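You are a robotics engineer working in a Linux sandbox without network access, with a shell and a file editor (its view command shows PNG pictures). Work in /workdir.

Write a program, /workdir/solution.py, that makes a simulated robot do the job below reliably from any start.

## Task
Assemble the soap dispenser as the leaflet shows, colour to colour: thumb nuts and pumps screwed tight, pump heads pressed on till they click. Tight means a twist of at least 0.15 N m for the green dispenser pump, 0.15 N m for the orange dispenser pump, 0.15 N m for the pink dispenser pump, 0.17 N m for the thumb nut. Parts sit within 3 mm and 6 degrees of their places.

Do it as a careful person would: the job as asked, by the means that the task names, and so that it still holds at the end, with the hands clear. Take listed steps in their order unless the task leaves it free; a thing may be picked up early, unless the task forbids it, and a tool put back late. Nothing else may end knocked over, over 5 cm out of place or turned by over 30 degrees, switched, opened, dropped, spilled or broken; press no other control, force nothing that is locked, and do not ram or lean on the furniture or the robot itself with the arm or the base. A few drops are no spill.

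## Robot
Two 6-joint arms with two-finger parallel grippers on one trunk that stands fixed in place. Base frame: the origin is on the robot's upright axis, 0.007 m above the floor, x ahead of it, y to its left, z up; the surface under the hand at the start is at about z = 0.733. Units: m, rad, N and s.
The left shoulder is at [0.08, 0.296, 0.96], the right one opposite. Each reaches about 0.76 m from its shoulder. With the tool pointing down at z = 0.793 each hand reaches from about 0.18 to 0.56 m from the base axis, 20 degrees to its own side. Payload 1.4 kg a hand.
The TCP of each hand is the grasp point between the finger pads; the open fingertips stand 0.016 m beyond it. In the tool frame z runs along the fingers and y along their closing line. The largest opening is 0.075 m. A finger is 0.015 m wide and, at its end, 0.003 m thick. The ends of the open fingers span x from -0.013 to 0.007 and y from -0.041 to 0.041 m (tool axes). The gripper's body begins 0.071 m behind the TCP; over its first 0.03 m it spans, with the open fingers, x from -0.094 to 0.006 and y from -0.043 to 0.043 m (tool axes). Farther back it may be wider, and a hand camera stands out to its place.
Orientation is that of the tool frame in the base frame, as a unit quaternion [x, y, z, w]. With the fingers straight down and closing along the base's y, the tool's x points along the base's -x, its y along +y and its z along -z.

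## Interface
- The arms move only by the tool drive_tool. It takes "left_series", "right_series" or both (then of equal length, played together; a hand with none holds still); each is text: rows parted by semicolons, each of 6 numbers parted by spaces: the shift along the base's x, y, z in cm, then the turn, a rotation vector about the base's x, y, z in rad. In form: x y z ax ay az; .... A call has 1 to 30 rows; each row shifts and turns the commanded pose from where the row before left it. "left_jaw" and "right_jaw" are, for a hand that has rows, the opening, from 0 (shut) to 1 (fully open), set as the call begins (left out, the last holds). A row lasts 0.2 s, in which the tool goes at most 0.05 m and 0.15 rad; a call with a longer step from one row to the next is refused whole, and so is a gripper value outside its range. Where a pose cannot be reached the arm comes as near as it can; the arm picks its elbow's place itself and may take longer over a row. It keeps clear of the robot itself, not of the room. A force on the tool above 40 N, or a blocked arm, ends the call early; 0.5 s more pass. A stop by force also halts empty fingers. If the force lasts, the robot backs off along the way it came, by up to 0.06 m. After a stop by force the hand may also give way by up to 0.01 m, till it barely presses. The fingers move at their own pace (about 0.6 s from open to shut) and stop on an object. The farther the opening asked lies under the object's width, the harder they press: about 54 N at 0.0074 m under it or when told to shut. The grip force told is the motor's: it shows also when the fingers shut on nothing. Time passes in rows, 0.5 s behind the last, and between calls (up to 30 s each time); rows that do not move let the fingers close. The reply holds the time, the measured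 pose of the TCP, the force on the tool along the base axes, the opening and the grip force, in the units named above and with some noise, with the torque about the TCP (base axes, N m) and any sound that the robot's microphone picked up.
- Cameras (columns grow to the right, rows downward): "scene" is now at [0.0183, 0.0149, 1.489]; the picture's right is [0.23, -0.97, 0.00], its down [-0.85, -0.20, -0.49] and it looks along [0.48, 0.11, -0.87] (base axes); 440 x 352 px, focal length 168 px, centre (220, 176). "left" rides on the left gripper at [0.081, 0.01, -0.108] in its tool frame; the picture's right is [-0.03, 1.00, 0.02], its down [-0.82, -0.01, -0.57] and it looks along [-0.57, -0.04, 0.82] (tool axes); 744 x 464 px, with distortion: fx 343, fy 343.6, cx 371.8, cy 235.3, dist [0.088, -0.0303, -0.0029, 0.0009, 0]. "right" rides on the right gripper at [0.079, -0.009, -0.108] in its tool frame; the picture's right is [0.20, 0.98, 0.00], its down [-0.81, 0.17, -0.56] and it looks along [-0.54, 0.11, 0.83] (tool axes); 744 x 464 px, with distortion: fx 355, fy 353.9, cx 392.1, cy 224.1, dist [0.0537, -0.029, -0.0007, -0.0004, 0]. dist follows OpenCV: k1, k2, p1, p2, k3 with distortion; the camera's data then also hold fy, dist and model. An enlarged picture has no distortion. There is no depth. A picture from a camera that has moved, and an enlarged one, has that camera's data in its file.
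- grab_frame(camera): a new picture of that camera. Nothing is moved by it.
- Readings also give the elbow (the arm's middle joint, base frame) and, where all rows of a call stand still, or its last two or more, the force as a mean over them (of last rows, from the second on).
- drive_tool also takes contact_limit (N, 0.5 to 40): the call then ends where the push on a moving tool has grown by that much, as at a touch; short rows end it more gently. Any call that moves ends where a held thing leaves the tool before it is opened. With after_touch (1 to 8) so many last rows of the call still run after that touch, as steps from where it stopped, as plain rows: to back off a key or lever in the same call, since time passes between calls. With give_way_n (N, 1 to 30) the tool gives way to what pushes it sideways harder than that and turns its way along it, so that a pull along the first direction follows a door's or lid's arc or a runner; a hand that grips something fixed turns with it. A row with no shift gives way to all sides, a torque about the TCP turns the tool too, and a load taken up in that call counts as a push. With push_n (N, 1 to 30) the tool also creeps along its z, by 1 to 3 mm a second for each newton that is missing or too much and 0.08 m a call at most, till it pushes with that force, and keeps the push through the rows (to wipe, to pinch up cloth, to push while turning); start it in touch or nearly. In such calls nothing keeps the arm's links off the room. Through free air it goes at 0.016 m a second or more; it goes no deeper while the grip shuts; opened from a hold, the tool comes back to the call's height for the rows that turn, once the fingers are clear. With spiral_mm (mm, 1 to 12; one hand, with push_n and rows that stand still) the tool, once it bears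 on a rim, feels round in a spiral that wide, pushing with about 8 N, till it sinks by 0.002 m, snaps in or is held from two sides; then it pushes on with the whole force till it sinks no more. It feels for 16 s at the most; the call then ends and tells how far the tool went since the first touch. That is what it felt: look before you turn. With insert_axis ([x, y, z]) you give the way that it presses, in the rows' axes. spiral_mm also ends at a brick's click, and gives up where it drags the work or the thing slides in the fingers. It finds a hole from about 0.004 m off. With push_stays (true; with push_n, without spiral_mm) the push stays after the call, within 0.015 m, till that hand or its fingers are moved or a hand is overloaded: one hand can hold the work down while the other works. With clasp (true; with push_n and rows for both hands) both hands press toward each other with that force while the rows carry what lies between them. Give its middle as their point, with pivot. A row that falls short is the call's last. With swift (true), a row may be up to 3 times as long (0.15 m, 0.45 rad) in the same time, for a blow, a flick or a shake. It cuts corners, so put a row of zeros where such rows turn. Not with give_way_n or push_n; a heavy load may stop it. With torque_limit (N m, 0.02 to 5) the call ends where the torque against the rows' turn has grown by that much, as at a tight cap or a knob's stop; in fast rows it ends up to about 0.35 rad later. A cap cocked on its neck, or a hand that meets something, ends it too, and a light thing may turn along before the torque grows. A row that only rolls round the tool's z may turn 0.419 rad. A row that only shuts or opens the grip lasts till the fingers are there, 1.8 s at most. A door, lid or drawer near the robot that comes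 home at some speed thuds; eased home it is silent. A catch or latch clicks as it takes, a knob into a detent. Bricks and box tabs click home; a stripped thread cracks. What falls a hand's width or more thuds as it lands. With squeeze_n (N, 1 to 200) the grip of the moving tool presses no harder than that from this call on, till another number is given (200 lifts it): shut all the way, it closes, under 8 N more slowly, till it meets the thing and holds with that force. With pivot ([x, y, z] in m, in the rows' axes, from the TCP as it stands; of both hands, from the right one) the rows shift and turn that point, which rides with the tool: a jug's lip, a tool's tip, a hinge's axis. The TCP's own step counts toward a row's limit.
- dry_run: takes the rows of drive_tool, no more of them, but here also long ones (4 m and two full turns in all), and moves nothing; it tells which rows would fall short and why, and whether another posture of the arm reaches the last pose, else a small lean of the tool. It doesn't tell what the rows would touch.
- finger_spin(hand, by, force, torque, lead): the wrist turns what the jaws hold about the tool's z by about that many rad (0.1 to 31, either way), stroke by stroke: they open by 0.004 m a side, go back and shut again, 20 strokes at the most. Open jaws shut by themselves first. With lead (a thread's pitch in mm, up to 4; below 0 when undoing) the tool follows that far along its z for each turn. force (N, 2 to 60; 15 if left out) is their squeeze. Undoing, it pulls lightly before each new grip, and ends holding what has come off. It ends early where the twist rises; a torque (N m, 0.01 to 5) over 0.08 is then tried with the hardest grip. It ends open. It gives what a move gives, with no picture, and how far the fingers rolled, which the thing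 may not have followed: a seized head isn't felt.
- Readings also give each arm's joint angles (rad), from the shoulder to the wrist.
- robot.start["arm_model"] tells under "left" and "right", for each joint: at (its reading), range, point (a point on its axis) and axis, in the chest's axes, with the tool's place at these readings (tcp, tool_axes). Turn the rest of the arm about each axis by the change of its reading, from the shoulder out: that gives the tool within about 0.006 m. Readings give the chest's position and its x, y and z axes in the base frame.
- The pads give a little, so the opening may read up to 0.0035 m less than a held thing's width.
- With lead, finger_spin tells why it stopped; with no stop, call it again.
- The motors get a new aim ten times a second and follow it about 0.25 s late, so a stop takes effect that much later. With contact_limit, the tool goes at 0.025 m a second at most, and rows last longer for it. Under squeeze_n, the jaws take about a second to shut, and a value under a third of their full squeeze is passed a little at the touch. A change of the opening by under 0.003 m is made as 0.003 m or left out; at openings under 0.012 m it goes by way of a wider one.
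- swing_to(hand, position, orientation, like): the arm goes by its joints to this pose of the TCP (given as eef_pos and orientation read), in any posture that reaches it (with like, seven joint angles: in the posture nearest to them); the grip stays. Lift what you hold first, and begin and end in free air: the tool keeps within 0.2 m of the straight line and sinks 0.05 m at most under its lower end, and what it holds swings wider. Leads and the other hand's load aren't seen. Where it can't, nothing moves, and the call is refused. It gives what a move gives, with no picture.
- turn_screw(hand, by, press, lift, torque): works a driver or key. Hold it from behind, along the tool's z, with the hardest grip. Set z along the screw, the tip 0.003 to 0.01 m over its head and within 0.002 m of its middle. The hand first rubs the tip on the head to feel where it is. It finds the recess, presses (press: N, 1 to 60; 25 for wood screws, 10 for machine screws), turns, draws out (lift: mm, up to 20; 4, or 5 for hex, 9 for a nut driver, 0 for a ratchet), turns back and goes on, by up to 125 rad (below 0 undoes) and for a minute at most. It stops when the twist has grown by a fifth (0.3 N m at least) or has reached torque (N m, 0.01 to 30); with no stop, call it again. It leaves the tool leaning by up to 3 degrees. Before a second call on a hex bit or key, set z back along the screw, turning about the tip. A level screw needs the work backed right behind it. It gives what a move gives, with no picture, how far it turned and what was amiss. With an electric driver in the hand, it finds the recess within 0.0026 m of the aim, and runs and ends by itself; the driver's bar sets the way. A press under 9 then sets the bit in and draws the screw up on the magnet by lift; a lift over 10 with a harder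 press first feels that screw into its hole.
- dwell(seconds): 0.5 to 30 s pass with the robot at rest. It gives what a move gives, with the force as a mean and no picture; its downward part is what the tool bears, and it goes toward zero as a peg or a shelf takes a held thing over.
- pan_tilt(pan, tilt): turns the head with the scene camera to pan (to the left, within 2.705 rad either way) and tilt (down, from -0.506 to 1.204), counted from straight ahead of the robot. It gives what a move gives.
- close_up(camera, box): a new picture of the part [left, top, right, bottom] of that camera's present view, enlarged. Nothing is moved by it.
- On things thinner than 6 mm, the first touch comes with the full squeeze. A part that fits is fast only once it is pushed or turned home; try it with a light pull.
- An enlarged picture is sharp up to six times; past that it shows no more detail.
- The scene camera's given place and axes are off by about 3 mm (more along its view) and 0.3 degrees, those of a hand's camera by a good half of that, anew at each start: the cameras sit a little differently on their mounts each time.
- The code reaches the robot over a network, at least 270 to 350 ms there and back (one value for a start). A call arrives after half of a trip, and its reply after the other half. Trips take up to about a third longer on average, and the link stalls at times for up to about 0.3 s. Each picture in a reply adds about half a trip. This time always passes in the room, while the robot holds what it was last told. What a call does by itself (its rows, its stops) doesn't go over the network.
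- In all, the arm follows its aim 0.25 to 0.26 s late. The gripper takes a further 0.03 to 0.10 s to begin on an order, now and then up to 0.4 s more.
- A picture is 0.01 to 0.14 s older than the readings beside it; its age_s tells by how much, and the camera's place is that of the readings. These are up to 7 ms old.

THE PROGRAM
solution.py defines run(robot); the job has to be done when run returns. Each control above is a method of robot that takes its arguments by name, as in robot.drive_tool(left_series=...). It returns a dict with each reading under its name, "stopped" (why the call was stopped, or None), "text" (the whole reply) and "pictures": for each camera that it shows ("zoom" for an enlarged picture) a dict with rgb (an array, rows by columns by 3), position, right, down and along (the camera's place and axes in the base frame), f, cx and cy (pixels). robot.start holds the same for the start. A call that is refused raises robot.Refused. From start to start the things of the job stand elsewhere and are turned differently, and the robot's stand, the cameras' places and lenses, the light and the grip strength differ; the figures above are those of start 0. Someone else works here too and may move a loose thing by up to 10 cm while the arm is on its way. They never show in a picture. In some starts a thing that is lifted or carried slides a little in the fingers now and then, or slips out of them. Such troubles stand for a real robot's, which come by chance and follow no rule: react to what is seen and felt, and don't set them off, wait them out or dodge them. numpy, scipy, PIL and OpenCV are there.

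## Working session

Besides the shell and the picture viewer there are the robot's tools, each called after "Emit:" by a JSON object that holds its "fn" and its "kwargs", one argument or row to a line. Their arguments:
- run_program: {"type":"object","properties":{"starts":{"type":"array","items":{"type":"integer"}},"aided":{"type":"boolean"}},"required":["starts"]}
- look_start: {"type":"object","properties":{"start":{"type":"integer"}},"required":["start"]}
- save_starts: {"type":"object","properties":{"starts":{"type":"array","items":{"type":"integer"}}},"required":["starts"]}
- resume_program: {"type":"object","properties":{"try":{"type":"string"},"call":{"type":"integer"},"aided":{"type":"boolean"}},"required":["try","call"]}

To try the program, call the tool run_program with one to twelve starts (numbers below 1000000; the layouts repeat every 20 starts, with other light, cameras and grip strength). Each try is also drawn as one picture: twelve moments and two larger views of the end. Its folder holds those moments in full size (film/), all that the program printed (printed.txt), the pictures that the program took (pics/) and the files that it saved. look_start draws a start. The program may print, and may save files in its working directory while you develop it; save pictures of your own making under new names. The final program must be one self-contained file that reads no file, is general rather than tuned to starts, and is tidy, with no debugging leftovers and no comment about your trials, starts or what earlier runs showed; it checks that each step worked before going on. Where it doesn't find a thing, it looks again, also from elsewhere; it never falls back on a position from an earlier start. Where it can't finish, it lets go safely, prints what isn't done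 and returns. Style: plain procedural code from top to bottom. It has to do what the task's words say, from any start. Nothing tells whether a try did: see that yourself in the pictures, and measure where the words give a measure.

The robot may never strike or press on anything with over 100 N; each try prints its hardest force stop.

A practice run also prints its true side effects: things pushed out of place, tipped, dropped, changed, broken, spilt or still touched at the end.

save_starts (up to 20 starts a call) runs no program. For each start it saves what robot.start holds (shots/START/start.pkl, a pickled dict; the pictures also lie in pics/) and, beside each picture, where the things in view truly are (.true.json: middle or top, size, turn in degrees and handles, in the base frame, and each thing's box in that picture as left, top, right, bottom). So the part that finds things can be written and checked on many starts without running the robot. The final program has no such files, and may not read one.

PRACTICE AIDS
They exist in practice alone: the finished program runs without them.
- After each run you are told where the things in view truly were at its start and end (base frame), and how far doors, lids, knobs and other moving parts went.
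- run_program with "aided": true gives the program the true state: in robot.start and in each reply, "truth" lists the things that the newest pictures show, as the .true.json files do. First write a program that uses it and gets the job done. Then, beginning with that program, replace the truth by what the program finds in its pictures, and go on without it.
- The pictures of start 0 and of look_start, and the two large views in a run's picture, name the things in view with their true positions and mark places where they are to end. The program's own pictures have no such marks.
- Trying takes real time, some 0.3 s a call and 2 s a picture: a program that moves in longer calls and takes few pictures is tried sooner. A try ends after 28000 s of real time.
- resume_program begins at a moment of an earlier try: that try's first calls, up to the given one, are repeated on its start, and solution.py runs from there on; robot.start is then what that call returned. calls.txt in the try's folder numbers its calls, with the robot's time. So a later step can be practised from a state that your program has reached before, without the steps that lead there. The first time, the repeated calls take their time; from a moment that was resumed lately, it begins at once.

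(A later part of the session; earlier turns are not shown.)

```bash
cd /workdir; cat src/g_hand.py; cat tools/final.py; cat exp/dev1.py
```

```text
# ---------------------------------------------------------------- handling parts

def hand_views(robot, hand, part):
    """A whole picture, which also tells where the hand is, and the closest ones of a part that both hands can take."""
    whole, close = locate_hand(robot, hand, part), []
    for h, margin, most in [(hand, 100, 3.5)] + [(other_hand(hand), 45, 6)] * (ARM[other_hand(hand)]["watched"] is part):
        uv = project(dict(ARM[h]["lens"], T=true_camera(h, CALIBRATION["x"])), apply(part["T"], part["outline"]))[0]
        zoom = min(np.min(ARM[h]["frame"] / (np.ptp(uv, axis=0) + margin)), most)
        middle = apply(part["T"], (part["outline"].min(0) + part["outline"].max(0)) / 2)
        close.append(whole if zoom < 1.5 and h == hand else hand_picture(robot, h, middle, max(zoom, 1)))
    return whole, close


def confirm(robot, hand, part, root):
    """Refine the pose of a part in front of the hand; it is an error if the part's place shows and is empty."""
    before, (whole, close) = part["T"], hand_views(robot, hand, part)
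    fit = align(close, bodies(), [index_of(part)], [part], middle_of(part), root)
    weigh_pixels(whole, part)
    covered = coverage(whole, part)
    trace("seen", part, dict(fit, covered=covered), gap(before, part["T"]))
    keep("confirm " + part["name"], *([whole] + close)[-2:])
    if fit["count"] < 25:
        part["T"] = before
    elif fit["found"] + 0.3 * min(covered, 1) < (0.33 if part["paint"] == CHROME else 0.45) or fit["far"] > 5:
        part.update(T=before, sure=False, landmark=False, fitted=False)
        raise RuntimeError("it isn't where it was expected")
    part["last"] = part["T"]


def check_in_hand(robot, hand):
    """Measure how the held part lies between the pads, where it may have slid or swung."""
    part = ARM[hand]["held"]
    whole, close = hand_views(robot, hand, part)
    before, sight, fits = part["T"], np.r_[unit(middle_of(part) - whole["T"][:3, 3]), 0, 0, 0], []
    for shift, turn, depth, handicap in ((0.001, 2.5, 0.002 * (len(close) - 1), 0), (0.005, 4 * len(close), 0.005, 0.03)):
        part["T"] = before
        root = np.kron(np.eye(2), tool(hand)[:3, :3]) @ spread([shift, 0.0005, shift], [0.7, turn, 0.7])
        root = np.c_[root - np.outer(sight, sight @ root), depth * sight,
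                     np.r_[0, 0, 0, before[:3, 2] * np.radians(turn) * (part["kind"] != "bar")]]
        fit = align(close, bodies(), [index_of(part)], [part], tool(hand)[:3, 3], without_spin(part, root))
        fits.append((fit["score"] - handicap, fit["found"], part["T"]))
        trace("held", part, fit, gap(part["in_hand"], inv(tool(hand)) @ part["T"]))
    _, found, part["T"] = max(fits, key=lambda fit: fit[0])
    keep("held " + part["name"], *([whole] + close)[-2:])
    require(found > 0.25, "it can't be made out in the hand")
    part["in_hand"] = inv(tool(hand)) @ part["T"]
    return close


def go_to(robot, hand, T):
    q, room = solve(hand, T)
    require(room > -0.06 and travel(robot, hand, q), "there is no way for the %s hand" % hand)


def grip(robot, hand, part, width, force=200):
    set_jaw(robot, hand, 0, squeeze_n=force)
    trace("grip", ARM[hand]["opening"] * 1000, width * 1000)
    if ARM[hand]["opening"] < width / 3:
        part.update(fitted=False, sure=False, ruled_out=[middle_of(part)], T=None)
    require(-0.0045 < ARM[hand]["opening"] - width < 0.0025, "the fingers didn't close on it as they should")


def between_pads(H, G):
    """A part's pose H in the tool frame after the closing pads have centred it and set it straight."""
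    H = shifted(H, [0, -apply(H, G[:3, 3])[1], 0])
    return pose(R=rot(np.cross(H[:3, 2], unit(H[:3, 2] * [1, 0, 1])))) @ H


def jaw_for(hand, T, width, part):
    """An opening round a part that leaves the fingers some room on their outer sides too."""
    rooms = np.array([JAW_ROOM, 0.012, 0.009, 0.006])
    gaps = [leeway(hand, T[None], width + room, obstacles(part))[0] for room in rooms]
    return width + rooms[np.argmax(np.minimum(gaps, rooms / 2 - 0.004) + rooms / 8)]


def way_out(hand, T, opening):
    """A near and a farther pose by which the open hand leaves a grasp or comes to it."""
    near = stepped_clear(hand, T, -0.022 * T[:3, 2], opening)
    return near, stepped_clear(hand, near, 0.02 * UP - 0.01 * T[:3, 2], opening)


def come_near(robot, hand, part, T, width):
    """Bring the open hand to hover before a grasp; returns the opening with which to go on."""
    require(park(robot, other_hand(hand)), "the other arm can't make way")
    opening = jaw_for(hand, T, width, part)
    far = way_out(hand, T, opening)[1]
    set_jaw(robot, hand, opening + 0.014 * (leeway(hand, far[None], opening + 0.014, obstacles())[0] > 0.003))
    go_to(robot, hand, far)
    return opening


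def pick_up(robot, hand, part, G, width):
    opening = come_near(robot, hand, part, part["T"] @ G, width)
    confirm(robot, hand, part, resting_doubt(part, 0.002, 2.4))
    slide(robot, hand, way_out(hand, part["T"] @ G, opening)[0], 0.005, opening)
    confirm(robot, hand, part, resting_doubt(part, 0.001, 1.2))
    slide(robot, hand, part["T"] @ G, 0.005)
    part.update(sure=False, landmark=False, fitted=False, origin=part["T"], grasp=G)
    require(settle(robot, hand, part["T"] @ G, 0.0012, upright=1) < 0.0035, "the hand doesn't get round it")
    grip(robot, hand, part, width)
    part["in_hand"] = between_pads(inv(tool(hand)) @ part["T"], G)
    ARM[hand]["held"] = part
    under_deck = DECK_EDGE + 0.008 - apply(inv(WORLD["base"]) @ part["T"], part["outline"])[:, 0].min()
    if under_deck > 0:
        slide(robot, hand, shifted(tool(hand), 0.005 * UP + under_deck * WORLD["base"][:3, 0]), 0.005)
    lift, guided = UP * lift_from(part, part["T"]), part["T"][2, 3] > 0.04
    slide(robot, hand, shifted(tool(hand), lift) if guided else stepped_clear(hand, tool(hand), lift, width))
    check_in_hand(robot, hand)


def sweep(robot, part, T, step, hand, opening):
    """Set a fingertip down beside a part and push the part along."""
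    require(park(robot, other_hand(hand)), "the other arm can't make way")
    set_jaw(robot, hand, opening)
    above = shifted(T, 0.016 * UP)
    go_to(robot, hand, stepped_clear(hand, above, 0.03 * UP, opening))
    for goal in (above, T):
        locate_hand(robot, hand, part)
        slide(robot, hand, goal, 0.005)
        require(settle(robot, hand, goal, 0.0012, upright=1) < 0.005, "the finger doesn't get behind it")
    part.update(T=shifted(part["T"], 0.8 * step), sure=False, landmark=False)
    slide(robot, hand, shifted(T, step), 0.002)
    settle(robot, hand, shifted(T, step), 0.0025)
    slide(robot, hand, stepped_clear(hand, tool(hand), 0.045 * UP, opening))


def holding_at(hand, P):
    return P @ inv(ARM[hand]["held"]["in_hand"])


def carry_over(robot, hand, P, rise, watched=False):
    """Take the held part over the place P, if it can still be put there as it now lies in the hand."""
    arm = ARM[hand]
    go_to(robot, hand, holding_at(hand, shifted(P, rise * UP)))
    if watched:
        watch(robot, hand)
    check_in_hand(robot, hand)
    q, room = solve(hand, holding_at(hand, P))
    clear = distances(obstacles(arm["held"]), *arm_balls(hand, q[None], arm["opening"]))[0]
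    trace("over", room, clear * 1000)
    return room > -0.02 and clear > -0.002


def let_go(robot, hand, part):
    """Ease off, open the fingers and draw them back."""
    arm = ARM[hand]
    arm["held"] = None
    drive(robot, hand, [joints(hand) + arm["bias"]])
    if arm["jaw"] < 0.001:
        set_jaw(robot, hand, jaw_for(hand, tool(hand), arm["opening"], part) if part else arm["opening"] + JAW_ROOM)
    for T in way_out(hand, tool(hand), arm["jaw"]):
        slide(robot, hand, T)


def put_down(robot, hand, P, tilting=False):
    """Set the held part down at a resting pose, or tilted so that it drops into that pose."""
    part = ARM[hand]["held"]
    Q = set_down(part, P, inv(part["in_hand"])[None])[0] @ part["in_hand"] if tilting else P
    carry_over(robot, hand, Q, lift_from(part, P))
    for height in (lift_from(part, P) - 0.007, 0.005)[part["kind"] != "pump":]:
        above = shifted(Q, height * UP)
        slide(robot, hand, holding_at(hand, above), 0.005)
        settle(robot, hand, holding_at(hand, above), 0.0015, apply(above, [0, 0, part["outline"][:, 2].min()]))
    slide(robot, hand, holding_at(hand, shifted(Q, -0.002 * UP)), 0.003)
    show(hand, part, Q, "put")
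    part.update(T=P, last=P, sure=False)
    let_go(robot, hand, part)


def lay_aside(robot, hand):
    """Set the held part down on a free place that suits the way it is held, or else where it came from."""
    arm, part = ARM[hand], ARM[hand]["held"]
    slide(robot, hand, shifted(tool(hand), RISES[part["kind"]] * UP))
    for held in (inv(part["in_hand"]), part["grasp"]):
        place = plan_stopover(part, hand, held, arm["opening"])
        if place is not None:
            return put_down(robot, hand, place, rights_itself(part))
    return put_down(robot, hand, part["origin"])


def shake(robot, hand, T):
    """Circle a little round a pose, so that a chamfer can draw the held part in."""
    angles = np.linspace(0, 2.5 * np.pi, 8)
    circle = [shifted(T, r * np.array([np.cos(a), np.sin(a), 0])) for a, r in zip(angles, [0.002] * 7 + [0])]
    drive(robot, hand, led(hand, solve(hand, np.array(circle))[0]))


def peck(robot, hand, T):
    """Lift the tool a little, bring it down to a pose with each joint coming from its usual side, and bear on lightly."""
    here, q, above = solve(hand, np.array([shifted(tool(hand), (T[2, 3] + 0.004 - tool(hand)[2, 3]) * UP), T,
                                           shifted(T, 0.006 * UP)]))[0]
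    back = np.where(np.abs(above - q) * LEVERS > 0.0015, above - q, 0.0015 / LEVERS)
    aims = led(hand, [here] + [q + share * back for share in (1, 1, 0.6, 0.3, 0)])
    drive(robot, hand, aims + [aims[-1] + strain(hand, q, -force * UP) for force in (1.5, 3.5, 6, 6, 2.5)])


def push(robot, hand, aim, rows=3):
    """Ramp the aims up to, or down from, a strain against something that holds the hand."""
    return drive(robot, hand, np.linspace(ARM[hand]["aim"], aim + ARM[hand]["bias"], rows + 1)[1:], limit="force")


def swung(T, P, angle):
    """A pose carried round the upright axis of P."""
    return P @ spin(angle) @ inv(P) @ T


def swing(robot, hand, T, P, angle, force=0.0, step=0.25, **options):
    """Carry the tool from pose T round the axis of P, bearing down with a force."""
    turns = np.linspace(0, angle, int(abs(angle) / step) + 2)[1:]
    path, room = solve(hand, np.array([swung(T, P, a) for a in turns]))
    path = path[np.minimum.accumulate(room) > -0.03]
    aims = [aim + strain(hand, q, -force * UP) for aim, q in zip(led(hand, path), path)]
    return len(path) > 0 and drive(robot, hand, aims, limit="torque", swift=True, **options)
# final.py [out]: the sources without development calls
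import ast,glob,sys,builtins,re
src=''.join(open(f).read() for f in sorted(glob.glob('/workdir/src/*.py')))
DEV={'trace','show','keep','save_state','tie_truth'}
def isdev(n):
    if isinstance(n,ast.Expr) and isinstance(n.value,ast.Call) and getattr(n.value.func,'id',0) in DEV: return True
    return isinstance(n,ast.If) and not n.orelse and all(map(isdev,n.body))
drop=set()
for n in ast.walk(ast.parse(src)):
    if isdev(n): drop|=set(range(n.lineno,n.end_lineno+1))
out=''.join(l for i,l in enumerate(src.splitlines(True),1) if i not in drop and not l.rstrip().endswith('# dev'))
out=out.replace('fit = align(views, bodies(), [index_of(below)]','align(views, bodies(), [index_of(below)]')
tree=ast.parse(out)
top={t.id for n in tree.body if isinstance(n,ast.Assign) for t in ast.walk(n) if isinstance(t,ast.Name) and isinstance(t.ctx,ast.Store)}|{n.name for n in tree.body if isinstance(n,ast.FunctionDef)}|{(a.asname or a.name) for n in tree.body if isinstance(n,(ast.Import,ast.ImportFrom)) for a in n.names}
used={n.id for n in ast.walk(tree) if isinstance(n,ast.Name) and isinstance(n.ctx,ast.Load)}
print('unused globals',top-used-{'run'})
for f in tree.body:
    if isinstance(f,ast.FunctionDef):
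        N=[n for n in ast.walk(f) if isinstance(n,ast.Name)]
        st={n.id for n in N if not isinstance(n.ctx,ast.Load)}|{a.arg for a in ast.walk(f) if isinstance(a,ast.arg)}|{n.name for n in ast.walk(f) if isinstance(n,(ast.FunctionDef,ast.ExceptHandler)) and n is not f and n.name}
        ld={n.id for n in N if isinstance(n.ctx,ast.Load)}
        if st-ld-{'_'}: print(f.name,'unused',st-ld-{'_'})
        if ld-st-top-set(dir(builtins)): print(f.name,'UNDEFINED',ld-st-top-set(dir(builtins)))
        if (st&top)-{'x','y','z','h'}: print(f.name,'shadows',st&top)
print(len(out.splitlines()),'lines; longest',max(map(len,out.splitlines())))
open((sys.argv[1:] or ['/tmp/final.py'])[0],'w').write(out)

import pickle, time
LOG=[];T0=time.time();TR=open('trace.txt','w') if __name__ not in('dv','__main__x') else None
STD=('stops so far','clock','left_','right_','chest','head pan','left joints allow','right joints allow')
def fm(a,n=1): return np.array2string(np.round(np.asarray(a,float),n),separator=' ',suppress_small=True,max_line_width=300).replace('  ',' ').replace('  ',' ')
def fg(d): return fm(d[:3]*1000)+fm(np.degrees(d[3:]))
def trace(what,*a):
    if TR is None and what not in ('plan','recognised'): return
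    if what=='drive':
        h,r=a;A=ARM[h];LOG.append((h,A['aim'],A['q'],A['wrench'],r['clock']))
        ROB['Mz']='Mz %.2f'%A['wrench'][5]
        x=[l for l in r['text'].split('\n') if not l.startswith(STD)]
        if not x: return
        s='SAID '+' | '.join(x)
    elif what=='locate': s='locate %s n=%d found=%.2f far=%.1f %s'%(a[0],a[1]['count'],a[1]['found'],a[1]['far'],fg(a[2]))
    elif what in('held','seen','below'): s='%s %s n=%d f=%.2f s=%.2f c=%.2f %s at %s %s'%(what,a[0]['name'],a[1]['count'],a[1]['found'],a[1]['score'],a[1].get('covered',0),fg(a[2]),mine(a[0]),truth_of(a[0]))
    elif what=='recognised':
        F=sorted(a[1],key=lambda f:-f[0]);F=F[:1]+[f for f in F[1:] if np.abs(f[2]-F[0][2])[:3,2].max()>.2 or np.linalg.norm((f[2]-F[0][2])[:3,3])>.004][:1]
        s='recognised %s (%d) '%(a[0]['name'],len(a[1]))+' | '.join('%.2f %.2f %s'%(f[0],f[1],mine(dict(a[0],T=f[2]))) for f in F)+(' '+truth_of(dict(a[0],T=F[0][2])) if F else '')
    elif what=='settle': s='settle %s %d %.2f'%(a[0],a[1],a[2]*1000)
    else: s=what+' '+' '.join(fm(x,2) if isinstance(x,(np.ndarray,float,np.floating)) else str(x) for x in a)
    if TR is None: return print(s)
    TR.write('%d %.0f/%.0f %s\n'%(ROB['n'],ROB['clock'],time.time()-T0,s));TR.flush()
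ROB={'n':0,'clock':0,'truth':{}}
class Spy:
    def __init__(s,r): s.r=r;s.start=r.start;s.Refused=r.Refused
    def __getattr__(s,k):
        def f(**kw):
            ROB['n']+=1;r=getattr(s.r,k)(**kw);ROB['clock']=r.get('clock',ROB['clock']);ROB['last']=r if 'left_grip_force' in r else ROB.get('last')
            if r.get('truth'):
                new=r['truth'];nn=[t for t in new if 'nut' in t['name']];on=[t for t in ROB['truth'] if 'nut' in t['name']]
                if len(nn)==1 and len(on)==2: on=[max(on,key=lambda t:np.linalg.norm(np.subtract(t['centre'],nn[0]['centre'])) if not any(a['held'] is not None and a['held']['kind']=='nut' for a in ARM.values()) else -t.get('stamp',0)*t.get('moving',0))]
                elif len(nn)==2: on=[]
                for t in nn: t['stamp']=ROB['n'];t['moving']=all(t['centre']!=u['centre'] for u in ROB['truth']) or any(t['centre']==u['centre'] and u.get('moving') for u in ROB['truth'])
                ROB['truth']=new+on+[t for t in ROB['truth'] if t['name'] not in [u['name'] for u in new] and 'nut' not in t['name']]
            return r
        return f
def mine(p):
    o=p['outline'];c=(o.min(0)+o.max(0))/2+(p['kind']=='nut')*kit([0,0,1.3]);T=p['T']
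    return '%s yaw %.0f tilt %.1f'%(fm(apply(T,c)*1e3),np.degrees(np.arctan2(T[1,0],T[0,0])),np.degrees(np.arccos(np.clip(T[2,2],-1,1))))
def truth_of(part):
    """true middle (world mm), yaw, tilt"""
    L=[t for t in ROB['truth'] if t['name'].split()[-1]==part['kind'] and (part['paint'] not in COLOURS or t['name'].startswith(COLOURS[part['paint']]))]
    if not L: return 'no truth'
    t=min(L,key=lambda t:np.linalg.norm(apply(WORLD['true'],t['centre'])-part['T'][:3,3]))
    return 'TRUE %s yaw %.0f tilt %d'%(fm(apply(WORLD['true'],t['centre'])*1000*WORLD['size']/WORLD.get('truesize',WORLD['size'])),np.degrees(wrap(np.radians(t['yaw'])+np.arctan2(WORLD['true'][1,0],WORLD['true'][0,0]))),t['tilt'])
def world_from_truth(robot):
    L=robot.start['truth'];tr={t['name']:t for t in L}
    b=tr['dispenser board'];hd=tr['dispenser holder']
    M=inv(pose(hd['centre'][:2]+[hd['foot_top_z'][0]],rot(UP*np.radians(b['yaw']))))
    WORLD.update(size=b['size'][0]/.578,base=M,true=M,eye=M@view_of(robot.start['pictures']['scene'])['T'])
    WORLD['board']=dict(T=np.eye(4),shape=board_shape((GREEN,ORANGE,PINK)),landmark=True)
    fit_leaflet(dict(view_of(robot.start['pictures']['scene']),T=WORLD['eye']))
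    for t in L:
        kind=t['name'].split()[-1]
        if kind not in('bottle','bar','nut','pump','head'): continue
        T=pose(t['centre'][:2]+[t['foot_top_z'][0]+(kit(43.7) if kind=='pump' else 0)],rot(UP*np.radians(t['yaw'])))
        if kind=='head': T=T@pose(kit([0,8.5,0]))
        paint={v:k for k,v in COLOURS.items()}.get(t['name'].split()[0],BLACK if kind=='bar' else CHROME)
        WORLD['parts'].append(dict(new_part(kind,paint),T=M@T))
def save_state(tag):
    pickle.dump((WORLD,ARM,CALIBRATION,ROB['n']),open('state_%s.pkl'%tag,'wb'));pickle.dump(LOG,open('log.pkl','wb'));trace('STATE',tag)
def load_state(f):
    W,A,C,n=pickle.load(open(f,'rb'))
    if len(C['x'])==61:
        i=np.r_[0:30,36:66,72];x=np.zeros(73);x[i]=C['x'];c=np.diag(np.r_[ARM_DOUBT,ARM_DOUBT,0]**2);c[np.ix_(i,i)]=C['cover'];C=dict(x=x,cover=c)
    WORLD.update(W);ARM.update(A);[a.setdefault('adrift',False) for a in A.values()];CALIBRATION.update(C);ROB['n']=n
def show(hand,part,P,tag):
    A=ARM[hand];R=WORLD['base'][:3,:3];F=R@A['wrench'][:3];M=R@A['wrench'][3:]+np.cross(tool(hand)[:3,3]-P[:3,3],F)
    trace(tag,fg(gap(P,part['T'])),'F',fm(F),fm(M,2),'dq',fm((A['aim']-A['q']-A['bias'])*1e3,0),'open %.1f'%(A['opening']*1e3),'grip',ROB['last'][hand+'_grip_force'])
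def keep(what,*views):
    import copy
    with open('views.pkl','ab') as f: pickle.dump((what,[{k:cv2.imencode('.png' if k=='hidden' else '.jpg',v[k],[cv2.IMWRITE_JPEG_QUALITY,97,cv2.IMWRITE_JPEG_SAMPLING_FACTOR,0x111111]*(k=='rgb'))[1] if k in('rgb','hidden') else v[k] for k in('rgb','f','c','hidden','T','fingers')} for v in views],dict({k:v for k,v in WORLD.items() if k!='lens'},n=ROB['n'],truth=ROB['truth'],tools={h:tool(h) for h in HANDS},openings={h:ARM[h]['opening'] for h in HANDS},parts=[dict(p,outline=None) for p in WORLD['parts']])),f)
def tie_truth(robot):
    tr={t['name']:t for t in robot.start.get('truth',[])}
    if tr:
        b=tr['dispenser board'];hd=tr['dispenser holder'];ROB['truth']=robot.start['truth']
        WORLD.update(true=inv(pose(hd['centre'][:2]+[hd['foot_top_z'][0]],rot(UP*np.radians(b['yaw'])))),truesize=b['size'][0]/.578)
```

```bash
cd /workdir; python3 tools/final.py /workdir/solution.py; grep -nE "trace|show\(|keep\(|save_state|Spy|truth|# dev|pickle|open\(|ROB\b" solution.py; head -60 solution.py; tail -22 solution.py
```

```text
unused globals set()
2420 lines; longest 135
import functools
import itertools

import cv2
import numpy as np
from scipy.spatial import ConvexHull
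from scipy.spatial.transform import Rotation

HANDS = ("left", "right")
UP = np.array([0.0, 0.0, 1.0])


def require(condition, trouble):
    if not condition:
        raise RuntimeError(trouble)


# ---------------------------------------------------------------- geometry

def unit(v):
    v = np.asarray(v, float)
    return v / (np.linalg.norm(v, axis=-1, keepdims=True) + 1e-12)


def rot(v):
    return cv2.Rodrigues(np.asarray(v, float))[0]


def rotvec(R):
    return Rotation.from_matrix(R).as_rotvec()


def pose(p=(0, 0, 0), R=None):
    T = np.eye(4)
    T[:3, 3] = p
    if R is not None:
        T[:3, :3] = R
    return T


def inv(T):
    return pose(-T[:3, :3].T @ T[:3, 3], T[:3, :3].T)


def apply(T, p):
    return np.asarray(p, float) @ T[:3, :3].T + T[:3, 3]


def spin(angle):
    return pose(R=rot(UP * angle))


def shifted(T, d):
    T = np.array(T)
    T[..., :3, 3] += d
    return T


def nudged(T, d):
    """T shifted by d[:3] and turned about its own origin by d[3:], both in the outer axes."""
            print("Trouble with the %s: %s" % (part["name"], trouble))
            troubles[id(part)] += 1
            stand_back(robot)
            survey(robot)
    return not parts


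def run(robot):
    wake(robot)
    try:
        get_bearings(robot)
        for hand in reversed(HANDS):
            park(robot, other_hand(hand))
            require(calibrate(robot, hand), "the %s hand can't make out the board" % hand)
        work_through(robot, parts_of("nut") + parts_of("head"), fetch_early, 3)
        for kind in STEPS:
            require(work_through(robot, parts_of(kind), fit_part, 9), "not every %s could be fitted" % kind)
    except (RuntimeError, robot.Refused) as trouble:
        print("Stopped:", trouble)
    stand_back(robot)
    undone = [p["name"] for p in WORLD["parts"] if not p["done"]] if WORLD["parts"] else ["everything"]
    print("Not done: " + ", ".join(undone) if undone else "The dispenser is assembled.")
```

Emit:
{"fn": "run_program", "kwargs": {
  "starts": [601,603,604,606,608,609,610,617]
}}

```text
start 601: the program ran to its end; ended at 1838 s after 1095 calls; force stops 0; side effects: none; picture: runs/025_start601/film.png
truly, at the start (base frame, m): green dispenser bottle middle [0.384, 0.16, 0.807], turned -179.0 degrees; orange dispenser bottle middle [0.38, -0.148, 0.807], turned -86.0 degrees; pink dispenser bottle middle [0.19, 0.138, 0.769], turned -53.0 degrees; lock bar middle [0.46, -0.091, 0.775], turned 145.0 degrees; green dispenser pump middle [0.626, -0.215, 0.807], turned 171.0 degrees; green pump head middle [0.432, -0.23, 0.769], turned -3.0 degrees; orange dispenser pump middle [0.68, -0.16, 0.807], turned -157.0 degrees; orange pump head middle [0.559, 0.016, 0.769], turned -134.0 degrees; pink dispenser pump middle [0.572, -0.27, 0.807], turned 117.0 degrees; pink pump head middle [0.283, -0.049, 0.769], turned 116.0 degrees; thumb nut middle [0.328, 0.108, 0.767], turned 82.0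 degrees; thumb nut middle [0.564, -0.326, 0.767], turned 105.0 degrees; dispenser holder middle [0.511, -0.028, 0.808], turned -44.0 degrees; dispenser board middle [0.474, -0.066, 0.779], turned -44.0 degrees; yellow t-shirt middle [0.317, 0.394, 0.774], its own corners (two of the hem, then the upper outer ends) [[0.26, 0.362, 0.748], [0.342, 0.321, 0.748], [0.383, 0.324, 0.748], [0.227, 0.42, 0.748]], the middle of its top edge [0.401, 0.451, 0.748], 20% lying open; dispenser leaflet middle [0.67, 0.211, 0.879], turned -45.0 degrees
truly, at the end (base frame, m): green dispenser bottle middle [0.465, 0.017, 0.811], turned -47.0 degrees; orange dispenser bottle middle [0.511, -0.028, 0.811], turned -46.0 degrees; pink dispenser bottle middle [0.556, -0.073, 0.811], turned -46.0 degrees; lock bar middle [0.511, -0.027, 0.844], turned 135.0 degrees; green dispenser pump middle [0.465, 0.017, 0.844], turned 137.0 degrees; green pump head middle [0.459, 0.011, 0.881], turned -45.0 degrees; orange dispenser pump middle [0.511, -0.028, 0.844], turned -127.0 degrees; orange pump head middle [0.505, -0.034, 0.881], turned -44.0 degrees; pink dispenser pump middle [0.556, -0.073, 0.844], turned -35.0 degrees; pink pump head middle [0.551, -0.079, 0.88], turned -44.0 degrees; thumb nut middle [0.428, 0.053, 0.856], turned 157.0 degrees; thumb nut middle [0.593, -0.11, 0.856], turned 59.0 degrees; yellow t-shirt middle [0.317, 0.394, 0.774], its own corners (two of the hem, then the upper outer ends) [[0.26, 0.362, 0.748], [0.342, 0.321, 0.748], [0.383, 0.324, 0.748], [0.227, 0.42, 0.748]], the middle of its top edge [0.401, 0.451, 0.748], 20% lying open; lock of locker twenty-six middle [0.089, 0.514, 0.788], turned to 37.1 degrees (shut 0.0, open 90.0); dispenser board middle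 [0.474, -0.066, 0.779], turned -44.0 degrees
truly, parts that move: lock of locker twenty-six turns from 0 (shut) to 90 (open) degrees: 37.1 at the start, 37.1 to 37.1 on the way, 37.1 at the end
The dispenser is assembled.

start 603: the program ran to its end; ended at 1681 s after 982 calls; force stops 0; side effects: none; picture: runs/025_start603/film.png
truly, at the start (base frame, m): green dispenser bottle middle [0.278, 0.14, 0.807], turned -50.0 degrees; orange dispenser bottle middle [0.357, 0.333, 0.807], turned 39.0 degrees; pink dispenser bottle middle [0.332, 0.091, 0.807], turned 24.0 degrees; lock bar middle [0.447, 0.052, 0.773], turned 123.0 degrees; green dispenser pump middle [0.625, -0.069, 0.807], turned -103.0 degrees; green pump head middle [0.424, 0.284, 0.768], turned -106.0 degrees; orange dispenser pump middle [0.684, -0.016, 0.807], turned -15.0 degrees; orange pump head middle [0.425, -0.061, 0.768], turned 70.0 degrees; pink dispenser pump middle [0.565, -0.123, 0.807], turned 137.0 degrees; pink pump head middle [0.498, 0.249, 0.768], turned 116.0 degrees; thumb nut middle [0.332, 0.048, 0.765], turned 20.0 degrees; thumb nut middle [0.642, 0.091, 0.765], turned 41.0 degrees; dispenser holder middle [0.519, 0.131, 0.808], turned -48.0 degrees; dispenser board middle [0.478, 0.094, 0.778], turned -48.0 degrees; yellow t-shirt middle [0.352, 0.564, 0.772], its own corners (two of the hem, then the upper outer ends) [[0.293, 0.536, 0.746], [0.372, 0.49, 0.746], [0.413, 0.49, 0.745], [0.264, 0.596, 0.745]], the middle of its top edge [0.44, 0.615, 0.746], 20% lying open
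truly, at the end (base frame, m): green dispenser bottle middle [0.475, 0.18, 0.811], turned 130.0 degrees; orange dispenser bottle middle [0.518, 0.132, 0.811], turned -49.0 degrees; pink dispenser bottle middle [0.562, 0.082, 0.811], turned 130.0 degrees; lock bar middle [0.519, 0.131, 0.845], turned 131.0 degrees; green dispenser pump middle [0.475, 0.18, 0.844], turned -133.0 degrees; green pump head middle [0.468, 0.175, 0.882], turned -48.0 degrees; orange dispenser pump middle [0.518, 0.132, 0.844], turned 88.0 degrees; orange pump head middle [0.512, 0.126, 0.882], turned -48.0 degrees; pink dispenser pump middle [0.562, 0.082, 0.844], turned 122.0 degrees; pink pump head middle [0.556, 0.076, 0.883], turned -48.0 degrees; thumb nut middle [0.598, 0.042, 0.857], turned -133.0 degrees; thumb nut middle [0.439, 0.221, 0.857], turned 102.0 degrees; yellow t-shirt middle [0.352, 0.564, 0.771], its own corners (two of the hem, then the upper outer ends) [[0.293, 0.536, 0.746], [0.372, 0.49, 0.746], [0.413, 0.49, 0.745], [0.264, 0.596, 0.745]], the middle of its top edge [0.44, 0.615, 0.746], 21% lying open
truly, parts that move: lock of locker twenty-six turns from 0 (shut) to 90 (open) degrees: 48.9 at the start, 48.9 to 48.9 on the way, 48.9 at the end
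The dispenser is assembled.

start 604: the program ran to its end; ended at 1927 s after 1106 calls; force stops 0; side effects: none; picture: runs/025_start604/film.png
truly, at the start (base frame, m): green dispenser bottle middle [0.304, 0.094, 0.809], turned -36.0 degrees; orange dispenser bottle middle [0.512, 0.27, 0.766], turned -42.0 degrees; pink dispenser bottle middle [0.328, -0.02, 0.809], turned 151.0 degrees; lock bar middle [0.504, -0.055, 0.776], turned 136.0 degrees; green dispenser pump middle [0.631, -0.231, 0.808], turned -102.0 degrees; green pump head middle [0.413, -0.093, 0.77], turned -125.0 degrees; orange dispenser pump middle [0.685, -0.175, 0.808], turned 67.0 degrees; orange pump head middle [0.373, 0.077, 0.77], turned -64.0 degrees; pink dispenser pump middle [0.739, -0.119, 0.808], turned -65.0 degrees; pink pump head middle [0.355, 0.141, 0.77], turned 154.0 degrees; thumb nut middle [0.379, -0.05, 0.768], turned 82.0 degrees; thumb nut middle [0.549, -0.228, 0.768], turned -125.0 degrees; dispenser holder middle [0.568, 0.012, 0.81], turned -44.0 degrees; dispenser board middle [0.531, -0.027, 0.78], turned -44.0 degrees; yellow t-shirt middle [0.371, 0.433, 0.775], its own corners (two of the hem, then the upper outer ends) [[0.315, 0.401, 0.749], [0.397, 0.361, 0.749], [0.438, 0.363, 0.749], [0.282, 0.459, 0.749]], the middle of its top edge [0.456, 0.49, 0.749], 20% lying open
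truly, at the end (base frame, m): green dispenser bottle middle [0.522, 0.056, 0.813], turned 134.0 degrees; orange dispenser bottle middle [0.568, 0.012, 0.813], turned -46.0 degrees; pink dispenser bottle middle [0.614, -0.033, 0.813], turned 134.0 degrees; lock bar middle [0.569, 0.011, 0.846], turned 135.0 degrees; green dispenser pump middle [0.522, 0.056, 0.845], turned 49.0 degrees; green pump head middle [0.516, 0.05, 0.882], turned -44.0 degrees; orange dispenser pump middle [0.568, 0.012, 0.845], turned -159.0 degrees; orange pump head middle [0.562, 0.006, 0.882], turned -44.0 degrees; pink dispenser pump middle [0.614, -0.033, 0.845], turned 27.0 degrees; pink pump head middle [0.608, -0.039, 0.882], turned -44.0 degrees; thumb nut middle [0.485, 0.093, 0.857], turned 147.0 degrees; thumb nut middle [0.652, -0.07, 0.857], turned -88.0 degrees; yellow t-shirt middle [0.371, 0.433, 0.775], its own corners (two of the hem, then the upper outer ends) [[0.315, 0.401, 0.749], [0.397, 0.361, 0.749], [0.438, 0.363, 0.749], [0.282, 0.459, 0.749]], the middle of its top edge [0.456, 0.49, 0.749], 20% lying open; lock of locker twenty-six middle [0.142, 0.552, 0.789], turned to 8.9 degrees (shut 0.0, open 90.0)
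truly, parts that move: lock of locker twenty-six turns from 0 (shut) to 90 (open) degrees: 8.9 at the start, 8.9 to 8.9 on the way, 8.9 at the end
Trouble with the orange head: it isn't where it was expected
The dispenser is assembled.

start 606: the program ran to its end; ended at 1662 s after 967 calls; force stops 0; side effects: none; picture: runs/025_start606/film.png
truly, at the start (base frame, m): green dispenser bottle middle [0.206, 0.145, 0.804], turned -3.0 degrees; orange dispenser bottle middle [0.52, 0.186, 0.804], turned -103.0 degrees; pink dispenser bottle middle [0.61, 0.075, 0.804], turned 145.0 degrees; lock bar middle [0.429, 0.025, 0.769], turned 138.0 degrees; green dispenser pump middle [0.601, -0.117, 0.803], turned 21.0 degrees; green pump head middle [0.569, 0.143, 0.764], turned 86.0 degrees; orange dispenser pump middle [0.54, -0.172, 0.803], turned 85.0 degrees; orange pump head middle [0.282, 0.105, 0.764], turned 62.0 degrees; pink dispenser pump middle [0.662, -0.063, 0.803], turned -23.0 degrees; pink pump head middle [0.422, 0.268, 0.764], turned -170.0 degrees; thumb nut middle [0.335, -0.07, 0.751], turned 135.0 degrees; thumb nut middle [0.538, -0.102, 0.761], turned -125.0 degrees; dispenser holder middle [0.493, 0.088, 0.805], turned -48.0 degrees; dispenser board middle [0.452, 0.05, 0.774], turned -48.0 degrees; yellow t-shirt middle [0.327, 0.521, 0.767], its own corners (two of the hem, then the upper outer ends) [[0.268, 0.492, 0.741], [0.347, 0.446, 0.741], [0.388, 0.446, 0.741], [0.239, 0.553, 0.741]], the middle of its top edge [0.415, 0.572, 0.741], 20% lying open
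truly, at the end (base frame, m): green dispenser bottle middle [0.449, 0.138, 0.808], turned -50.0 degrees; orange dispenser bottle middle [0.494, 0.087, 0.808], turned -51.0 degrees; pink dispenser bottle middle [0.538, 0.037, 0.808], turned 129.0 degrees; lock bar middle [0.493, 0.087, 0.843], turned 132.0 degrees; green dispenser pump middle [0.449, 0.138, 0.842], turned -74.0 degrees; green pump head middle [0.443, 0.132, 0.881], turned -48.0 degrees; orange dispenser pump middle [0.494, 0.087, 0.842], turned 80.0 degrees; orange pump head middle [0.487, 0.082, 0.881], turned -48.0 degrees; pink dispenser pump middle [0.538, 0.037, 0.842], turned -104.0 degrees; pink pump head middle [0.532, 0.031, 0.881], turned -48.0 degrees; thumb nut middle [0.413, 0.179, 0.855], turned -171.0 degrees; thumb nut middle [0.575, -0.004, 0.855], turned 171.0 degrees; yellow t-shirt middle [0.327, 0.521, 0.767], its own corners (two of the hem, then the upper outer ends) [[0.268, 0.492, 0.741], [0.347, 0.446, 0.741], [0.388, 0.446, 0.741], [0.239, 0.553, 0.741]], the middle of its top edge [0.415, 0.572, 0.741], 20% lying open
truly, parts that move: lock of locker twenty-six turns from 0 (shut) to 90 (open) degrees: 54.7 at the start, 54.7 to 54.7 on the way, 54.7 at the end
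Trouble with the orange pump: it isn't where it was expected
The dispenser is assembled.

start 608: the program ran to its end; ended at 1661 s after 958 calls; force stops 0; side effects: none; picture: runs/025_start608/film.png
truly, at the start (base frame, m): green dispenser bottle middle [0.259, 0.182, 0.81], turned -36.0 degrees; orange dispenser bottle middle [0.369, 0.277, 0.81], turned 22.0 degrees; pink dispenser bottle middle [0.322, 0.403, 0.766], turned 138.0 degrees; lock bar middle [0.445, 0.041, 0.776], turned 134.0 degrees; green dispenser pump middle [0.572, -0.145, 0.81], turned -178.0 degrees; green pump head middle [0.398, -0.052, 0.771], turned -62.0 degrees; orange dispenser pump middle [0.678, -0.024, 0.81], turned 3.0 degrees; orange pump head middle [0.249, 0.066, 0.771], turned -70.0 degrees; pink dispenser pump middle [0.625, -0.085, 0.81], turned 82.0 degrees; pink pump head middle [0.482, 0.225, 0.771], turned -118.0 degrees; thumb nut middle [0.546, -0.199, 0.768], turned -66.0 degrees; thumb nut middle [0.671, 0.05, 0.768], turned 179.0 degrees; dispenser holder middle [0.495, 0.103, 0.811], turned -41.0 degrees; dispenser leaflet middle [0.586, 0.347, 0.88], turned -41.0 degrees; dispenser board middle [0.458, 0.061, 0.781], turned -41.0 degrees; yellow t-shirt middle [0.277, 0.513, 0.775], its own corners (two of the hem, then the upper outer ends) [[0.222, 0.478, 0.749], [0.306, 0.442, 0.749], [0.348, 0.448, 0.748], [0.186, 0.534, 0.748]], the middle of its top edge [0.358, 0.574, 0.749], 20% lying open
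truly, at the end (base frame, m): green dispenser bottle middle [0.445, 0.147, 0.815], turned -44.0 degrees; orange dispenser bottle middle [0.494, 0.103, 0.815], turned -44.0 degrees; pink dispenser bottle middle [0.544, 0.059, 0.815], turned 137.0 degrees; lock bar middle [0.493, 0.104, 0.849], turned 138.0 degrees; green dispenser pump middle [0.445, 0.147, 0.848], turned -55.0 degrees; green pump head middle [0.439, 0.141, 0.886], turned -42.0 degrees; orange dispenser pump middle [0.494, 0.103, 0.848], turned 95.0 degrees; orange pump head middle [0.489, 0.097, 0.886], turned -41.0 degrees; pink dispenser pump middle [0.544, 0.059, 0.848], turned -156.0 degrees; pink pump head middle [0.538, 0.053, 0.886], turned -43.0 degrees; thumb nut middle [0.584, 0.023, 0.861], turned 55.0 degrees; thumb nut middle [0.404, 0.183, 0.861], turned -38.0 degrees; yellow t-shirt middle [0.277, 0.513, 0.775], its own corners (two of the hem, then the upper outer ends) [[0.222, 0.478, 0.749], [0.306, 0.444, 0.749], [0.347, 0.448, 0.748], [0.186, 0.534, 0.748]], the middle of its top edge [0.358, 0.574, 0.749], 20% lying open
truly, parts that move: lock of locker twenty-six turns from 0 (shut) to 90 (open) degrees: 40.7 at the start, 40.7 to 40.7 on the way, 40.7 at the end
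The dispenser is assembled.

start 609: the program ran to its end; ended at 2088 s after 1160 calls; force stops 0; side effects: none; picture: runs/025_start609/film.png
truly, at the start (base frame, m): green dispenser bottle middle [0.279, 0.177, 0.796], turned 179.0 degrees; orange dispenser bottle middle [0.657, 0.151, 0.796], turned 86.0 degrees; pink dispenser bottle middle [0.296, 0.254, 0.796], turned -37.0 degrees; lock bar middle [0.473, 0.057, 0.763], turned 141.0 degrees; green dispenser pump middle [0.688, -0.065, 0.796], turned -114.0 degrees; green pump head middle [0.527, 0.223, 0.757], turned -152.0 degrees; orange dispenser pump middle [0.638, -0.127, 0.796], turned 139.0 degrees; orange pump head middle [0.278, 0.125, 0.757], turned -146.0 degrees; pink dispenser pump middle [0.738, -0.003, 0.796], turned -34.0 degrees; pink pump head middle [0.332, 0.052, 0.757], turned 18.0 degrees; thumb nut middle [0.511, -0.065, 0.755], turned 135.0 degrees; thumb nut middle [0.718, 0.041, 0.755], turned -21.0 degrees; dispenser holder middle [0.553, 0.115, 0.797], turned -39.0 degrees; dispenser board middle [0.518, 0.072, 0.767], turned -39.0 degrees; yellow t-shirt middle [0.319, 0.517, 0.762], its own corners (two of the hem, then the upper outer ends) [[0.266, 0.479, 0.735], [0.352, 0.446, 0.735], [0.392, 0.453, 0.735], [0.228, 0.534, 0.735]], the middle of its top edge [0.398, 0.581, 0.735], 20% lying open; dispenser leaflet middle [0.658, 0.384, 0.866], turned -47.0 degrees
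truly, at the end (base frame, m): green dispenser bottle middle [0.502, 0.156, 0.8], turned -41.0 degrees; orange dispenser bottle middle [0.552, 0.115, 0.8], turned 139.0 degrees; pink dispenser bottle middle [0.603, 0.074, 0.8], turned -41.0 degrees; lock bar middle [0.552, 0.116, 0.834], turned 141.0 degrees; green dispenser pump middle [0.502, 0.156, 0.834], turned -32.0 degrees; green pump head middle [0.497, 0.15, 0.871], turned -38.0 degrees; orange dispenser pump middle [0.552, 0.115, 0.834], turned 179.0 degrees; orange pump head middle [0.547, 0.108, 0.871], turned -38.0 degrees; pink dispenser pump middle [0.603, 0.074, 0.834], turned 2.0 degrees; pink pump head middle [0.598, 0.067, 0.871], turned -39.0 degrees; thumb nut middle [0.645, 0.039, 0.846], turned 28.0 degrees; thumb nut middle [0.46, 0.191, 0.846], turned 180.0 degrees; yellow t-shirt middle [0.319, 0.517, 0.762], its own corners (two of the hem, then the upper outer ends) [[0.266, 0.479, 0.735], [0.352, 0.446, 0.735], [0.392, 0.453, 0.735], [0.228, 0.534, 0.735]], the middle of its top edge [0.398, 0.581, 0.735], 20% lying open; key of locker twenty-six middle [0.069, 0.601, 0.775], turned -43.0 degrees; lock of locker twenty-six middle [0.081, 0.615, 0.775], turned to 61.0 degrees (shut 0.0, open 90.0)
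truly, parts that move: lock of locker twenty-six turns from 0 (shut) to 90 (open) degrees: 61 at the start, 61 to 61 on the way, 61 at the end
Trouble with the nut: the finger doesn't get behind it
The dispenser is assembled.

start 610: the program ran to its end; ended at 1841 s after 1050 calls; force stops 0; side effects: none; picture: runs/025_start610/film.png
truly, at the start (base frame, m): green dispenser bottle middle [0.218, 0.043, 0.804], turned -146.0 degrees; orange dispenser bottle middle [0.283, 0.213, 0.804], turned -114.0 degrees; pink dispenser bottle middle [0.352, 0.22, 0.804], turned 34.0 degrees; lock bar middle [0.396, -0.046, 0.772], turned 131.0 degrees; green pump head middle [0.533, 0.039, 0.766], turned -22.0 degrees; orange pump head middle [0.191, 0.119, 0.766], turned -117.0 degrees; pink dispenser pump middle [0.506, -0.229, 0.804], turned 145.0 degrees; pink pump head middle [0.477, 0.104, 0.766], turned 152.0 degrees; thumb nut middle [0.384, -0.209, 0.757], turned -179.0 degrees; dispenser holder middle [0.465, 0.014, 0.805], turned -49.0 degrees; dispenser board middle [0.425, -0.02, 0.776], turned -49.0 degrees; dispenser leaflet middle [0.608, 0.198, 0.877], turned -51.0 degrees; yellow t-shirt middle [0.305, 0.451, 0.772], its own corners (two of the hem, then the upper outer ends) [[0.245, 0.423, 0.746], [0.324, 0.376, 0.746], [0.365, 0.376, 0.745], [0.217, 0.484, 0.745]], the middle of its top edge [0.393, 0.501, 0.746], 20% lying open
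truly, at the end (base frame, m): green dispenser bottle middle [0.422, 0.061, 0.808], turned 129.0 degrees; orange dispenser bottle middle [0.464, 0.014, 0.808], turned -51.0 degrees; pink dispenser bottle middle [0.505, -0.033, 0.808], turned 130.0 degrees; lock bar middle [0.462, 0.015, 0.84], turned 131.0 degrees; green dispenser pump middle [0.422, 0.061, 0.84], turned -124.0 degrees; green pump head middle [0.416, 0.056, 0.876], turned -49.0 degrees; orange dispenser pump middle [0.464, 0.014, 0.84], turned 143.0 degrees; orange pump head middle [0.458, 0.009, 0.876], turned -49.0 degrees; pink dispenser pump middle [0.505, -0.033, 0.84], turned 149.0 degrees; pink pump head middle [0.499, -0.039, 0.876], turned -49.0 degrees; thumb nut middle [0.539, -0.072, 0.852], turned 143.0 degrees; yellow t-shirt middle [0.305, 0.451, 0.772], its own corners (two of the hem, then the upper outer ends) [[0.245, 0.423, 0.746], [0.324, 0.376, 0.746], [0.365, 0.376, 0.745], [0.217, 0.484, 0.745]], the middle of its top edge [0.393, 0.501, 0.746], 20% lying open; lock of locker twenty-six middle [0.086, 0.588, 0.786], turned to 53.5 degrees (shut 0.0, open 90.0); key of locker twenty-six middle [0.073, 0.577, 0.786], turned -52.0 degrees
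truly, parts that move: lock of locker twenty-six turns from 0 (shut) to 90 (open) degrees: 53.5 at the start, 53.5 to 53.5 on the way, 53.5 at the end
Trouble with the green head: stopped in row 6 (right hand): the held thing left the tool; the commanded pose is now the measured one
The dispenser is assembled.

start 617: the program ran to its end; ended at 1900 s after 1105 calls; force stops 0; side effects: none; picture: runs/025_start617/film.png
truly, at the start (base frame, m): green dispenser bottle middle [0.442, 0.282, 0.802], turned 58.0 degrees; orange dispenser bottle middle [0.228, 0.239, 0.802], turned -175.0 degrees; pink dispenser bottle middle [0.212, 0.152, 0.802], turned 153.0 degrees; lock bar middle [0.426, 0.071, 0.769], turned 128.0 degrees; green dispenser pump middle [0.66, -0.011, 0.801], turned -1.0 degrees; green pump head middle [0.587, 0.129, 0.764], turned -73.0 degrees; orange dispenser pump middle [0.607, -0.067, 0.801], turned -170.0 degrees; orange pump head middle [0.248, 0.296, 0.751], turned -97.0 degrees; pink dispenser pump middle [0.555, -0.122, 0.801], turned 17.0 degrees; pink pump head middle [0.525, 0.246, 0.75], turned 161.0 degrees; thumb nut middle [0.418, -0.052, 0.761], turned -124.0 degrees; thumb nut middle [0.523, -0.086, 0.761], turned 30.0 degrees; dispenser holder middle [0.491, 0.117, 0.803], turned -44.0 degrees; dispenser board middle [0.455, 0.079, 0.773], turned -44.0 degrees; dispenser leaflet middle [0.64, 0.324, 0.874], turned -42.0 degrees; yellow t-shirt middle [0.292, 0.537, 0.769], its own corners (two of the hem, then the upper outer ends) [[0.236, 0.504, 0.743], [0.319, 0.465, 0.743], [0.359, 0.468, 0.742], [0.203, 0.562, 0.742]], the middle of its top edge [0.376, 0.595, 0.743], 20% lying open
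truly, at the end (base frame, m): green dispenser bottle middle [0.445, 0.161, 0.805], turned -45.0 degrees; orange dispenser bottle middle [0.491, 0.118, 0.805], turned 135.0 degrees; pink dispenser bottle middle [0.537, 0.074, 0.805], turned 135.0 degrees; lock bar middle [0.49, 0.117, 0.838], turned 136.0 degrees; green dispenser pump middle [0.445, 0.161, 0.837], turned 92.0 degrees; green pump head middle [0.44, 0.155, 0.874], turned -42.0 degrees; orange dispenser pump middle [0.491, 0.118, 0.837], turned -95.0 degrees; orange pump head middle [0.485, 0.112, 0.875], turned -43.0 degrees; pink dispenser pump middle [0.537, 0.074, 0.837], turned 75.0 degrees; pink pump head middle [0.531, 0.068, 0.874], turned -43.0 degrees; thumb nut middle [0.574, 0.038, 0.849], turned 32.0 degrees; thumb nut middle [0.408, 0.197, 0.849], turned -141.0 degrees; yellow t-shirt middle [0.292, 0.537, 0.769], its own corners (two of the hem, then the upper outer ends) [[0.236, 0.504, 0.743], [0.319, 0.465, 0.743], [0.359, 0.468, 0.742], [0.203, 0.562, 0.742]], the middle of its top edge [0.376, 0.595, 0.743], 20% lying open
truly, parts that move: lock of locker twenty-six turns from 0 (shut) to 90 (open) degrees: 74.9 at the start, 74.9 to 74.9 on the way, 74.9 at the end
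The dispenser is assembled.
```

```bash
cd /workdir; cp solution.py /workdir/solution_025.py; cat tools/fin.py; cd tools; python3 fin.py '025*' | tail -30; ls ../runs/025_start610 ../runs/025_start610/film; grep -n "bar\|POST_X\|stud" ../src/b_model.py
```

```text
import sys,os
from dv import *
ims=[]
for f in sorted(glob.glob('/workdir/runs/%s/views.pkl'%sys.argv[1])):
    run=os.path.basename(os.path.dirname(f))
    for w,V,W in lazy(run,lambda w,n:w=='final'):
        WORLD.update(W);v=V[0];u=project(v,np.array([0,0,.07]))[0]
        im=cv2.getRectSubPix(gam(v['rgb']),(460,340),(float(u[0]),float(u[1])));cv2.putText(im,run[9:],(4,16),0,.6,(255,255,0));ims.append(im)
        tr={t['name']:t for t in W['truth']}
        if not tr: continue
        H=tr['dispenser holder'];M=inv(pose(H['centre'],rot(UP*np.radians(H['yaw']))))
        N=[apply(M,t['centre'])[:2]*1e3 for t in W['truth'] if 'nut' in t['name']]
        print(run[9:],'holder',fm(apply(W['true'],H['centre'])[:2]*1e3),'bar',fm(apply(M,tr['lock bar']['centre'])[:2]*1e3),'nuts',fm(np.mean(N,0)),'mine',fm([p['T'][:2,3]*1e3 for p in parts_of('bar')][0]),'heads',[round(t['yaw']-H['yaw']) for t in W['truth'] if 'head' in t['name']])
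while len(ims)%4: ims.append(ims[0]*0)
sv('/tmp/a.png',np.vstack([np.hstack(ims[i:i+4]) for i in range(len(ims)-8,len(ims),4)]))
../runs/025_start610:
calls.txt
film
film.png
pics
printed.txt
solution.py

../runs/025_start610/film:
00_0s.png
01_64s.png
02_124s.png
03_206s.png
04_298s.png
05_411s.png
06_646s.png
07_891s.png
08_1097s.png
09_1282s.png
10_1578s.png
11_1841s.png
10:POCKET_PITCH, POST_X, FLOOR_Z, SHOULDER_Z, STUD_Z, RACK_X, RACK_Z, DESK_Z = 66, 120, 3.5, 83.8, 101.5, 220, 53.8, -12.5
13:CONTENTS = {"bottle": COLOURS, "bar": [BLACK], "pump": COLOURS, "head": COLOURS, "nut": [CHROME, CHROME]}
15:DROPS = {"bottle": (20, 0), "bar": (18, 0), "nut": (10, 5.8), "pump": (10.5, 7.1), "head": (12.3, 9.8)}
51:    if kind == "bar":
54:                      + [rod(BLACK, x, 0, (0, 7.9), 4, kind=HOLE) for x in (-POST_X, POST_X)])
82:    attitudes = {"bottle": [np.eye(3), side, side @ rot(UP * np.pi / 2)], "bar": [np.eye(3), side],
94:        rows += [rod(CHROME, s * POST_X, 0, (FLOOR_Z, SHOULDER_Z), 6), rod(CHROME, s * POST_X, 0, (SHOULDER_Z, STUD_Z), 2.8),
130:        across = [-POST_X, POST_X] if part["kind"] == "nut" else [0]
131:    height = {"bottle": FLOOR_Z, "bar": SHOULDER_Z, "nut": BAR_TOP, "pump": PUMP_Z, "head": HEAD_Z}[part["kind"]]Traceback (most recent call last):
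  File "/workdir/tools/fin.py", line 15, in <module>
    sv('/tmp/a.png',np.vstack([np.hstack(ims[i:i+4]) for i in range(len(ims)-8,len(ims),4)]))
                               ~~~~~~~~~^^^^^^^^^^^^
    return _nx.concatenate(arrs, 1, dtype=dtype, casting=casting)
           ~~~~~~~~~~~~~~~^^^^^^^^^^^^^^^^^^^^^^^^^^^^^^^^^^^^^^^
ValueError: need at least one array to concatenate
```

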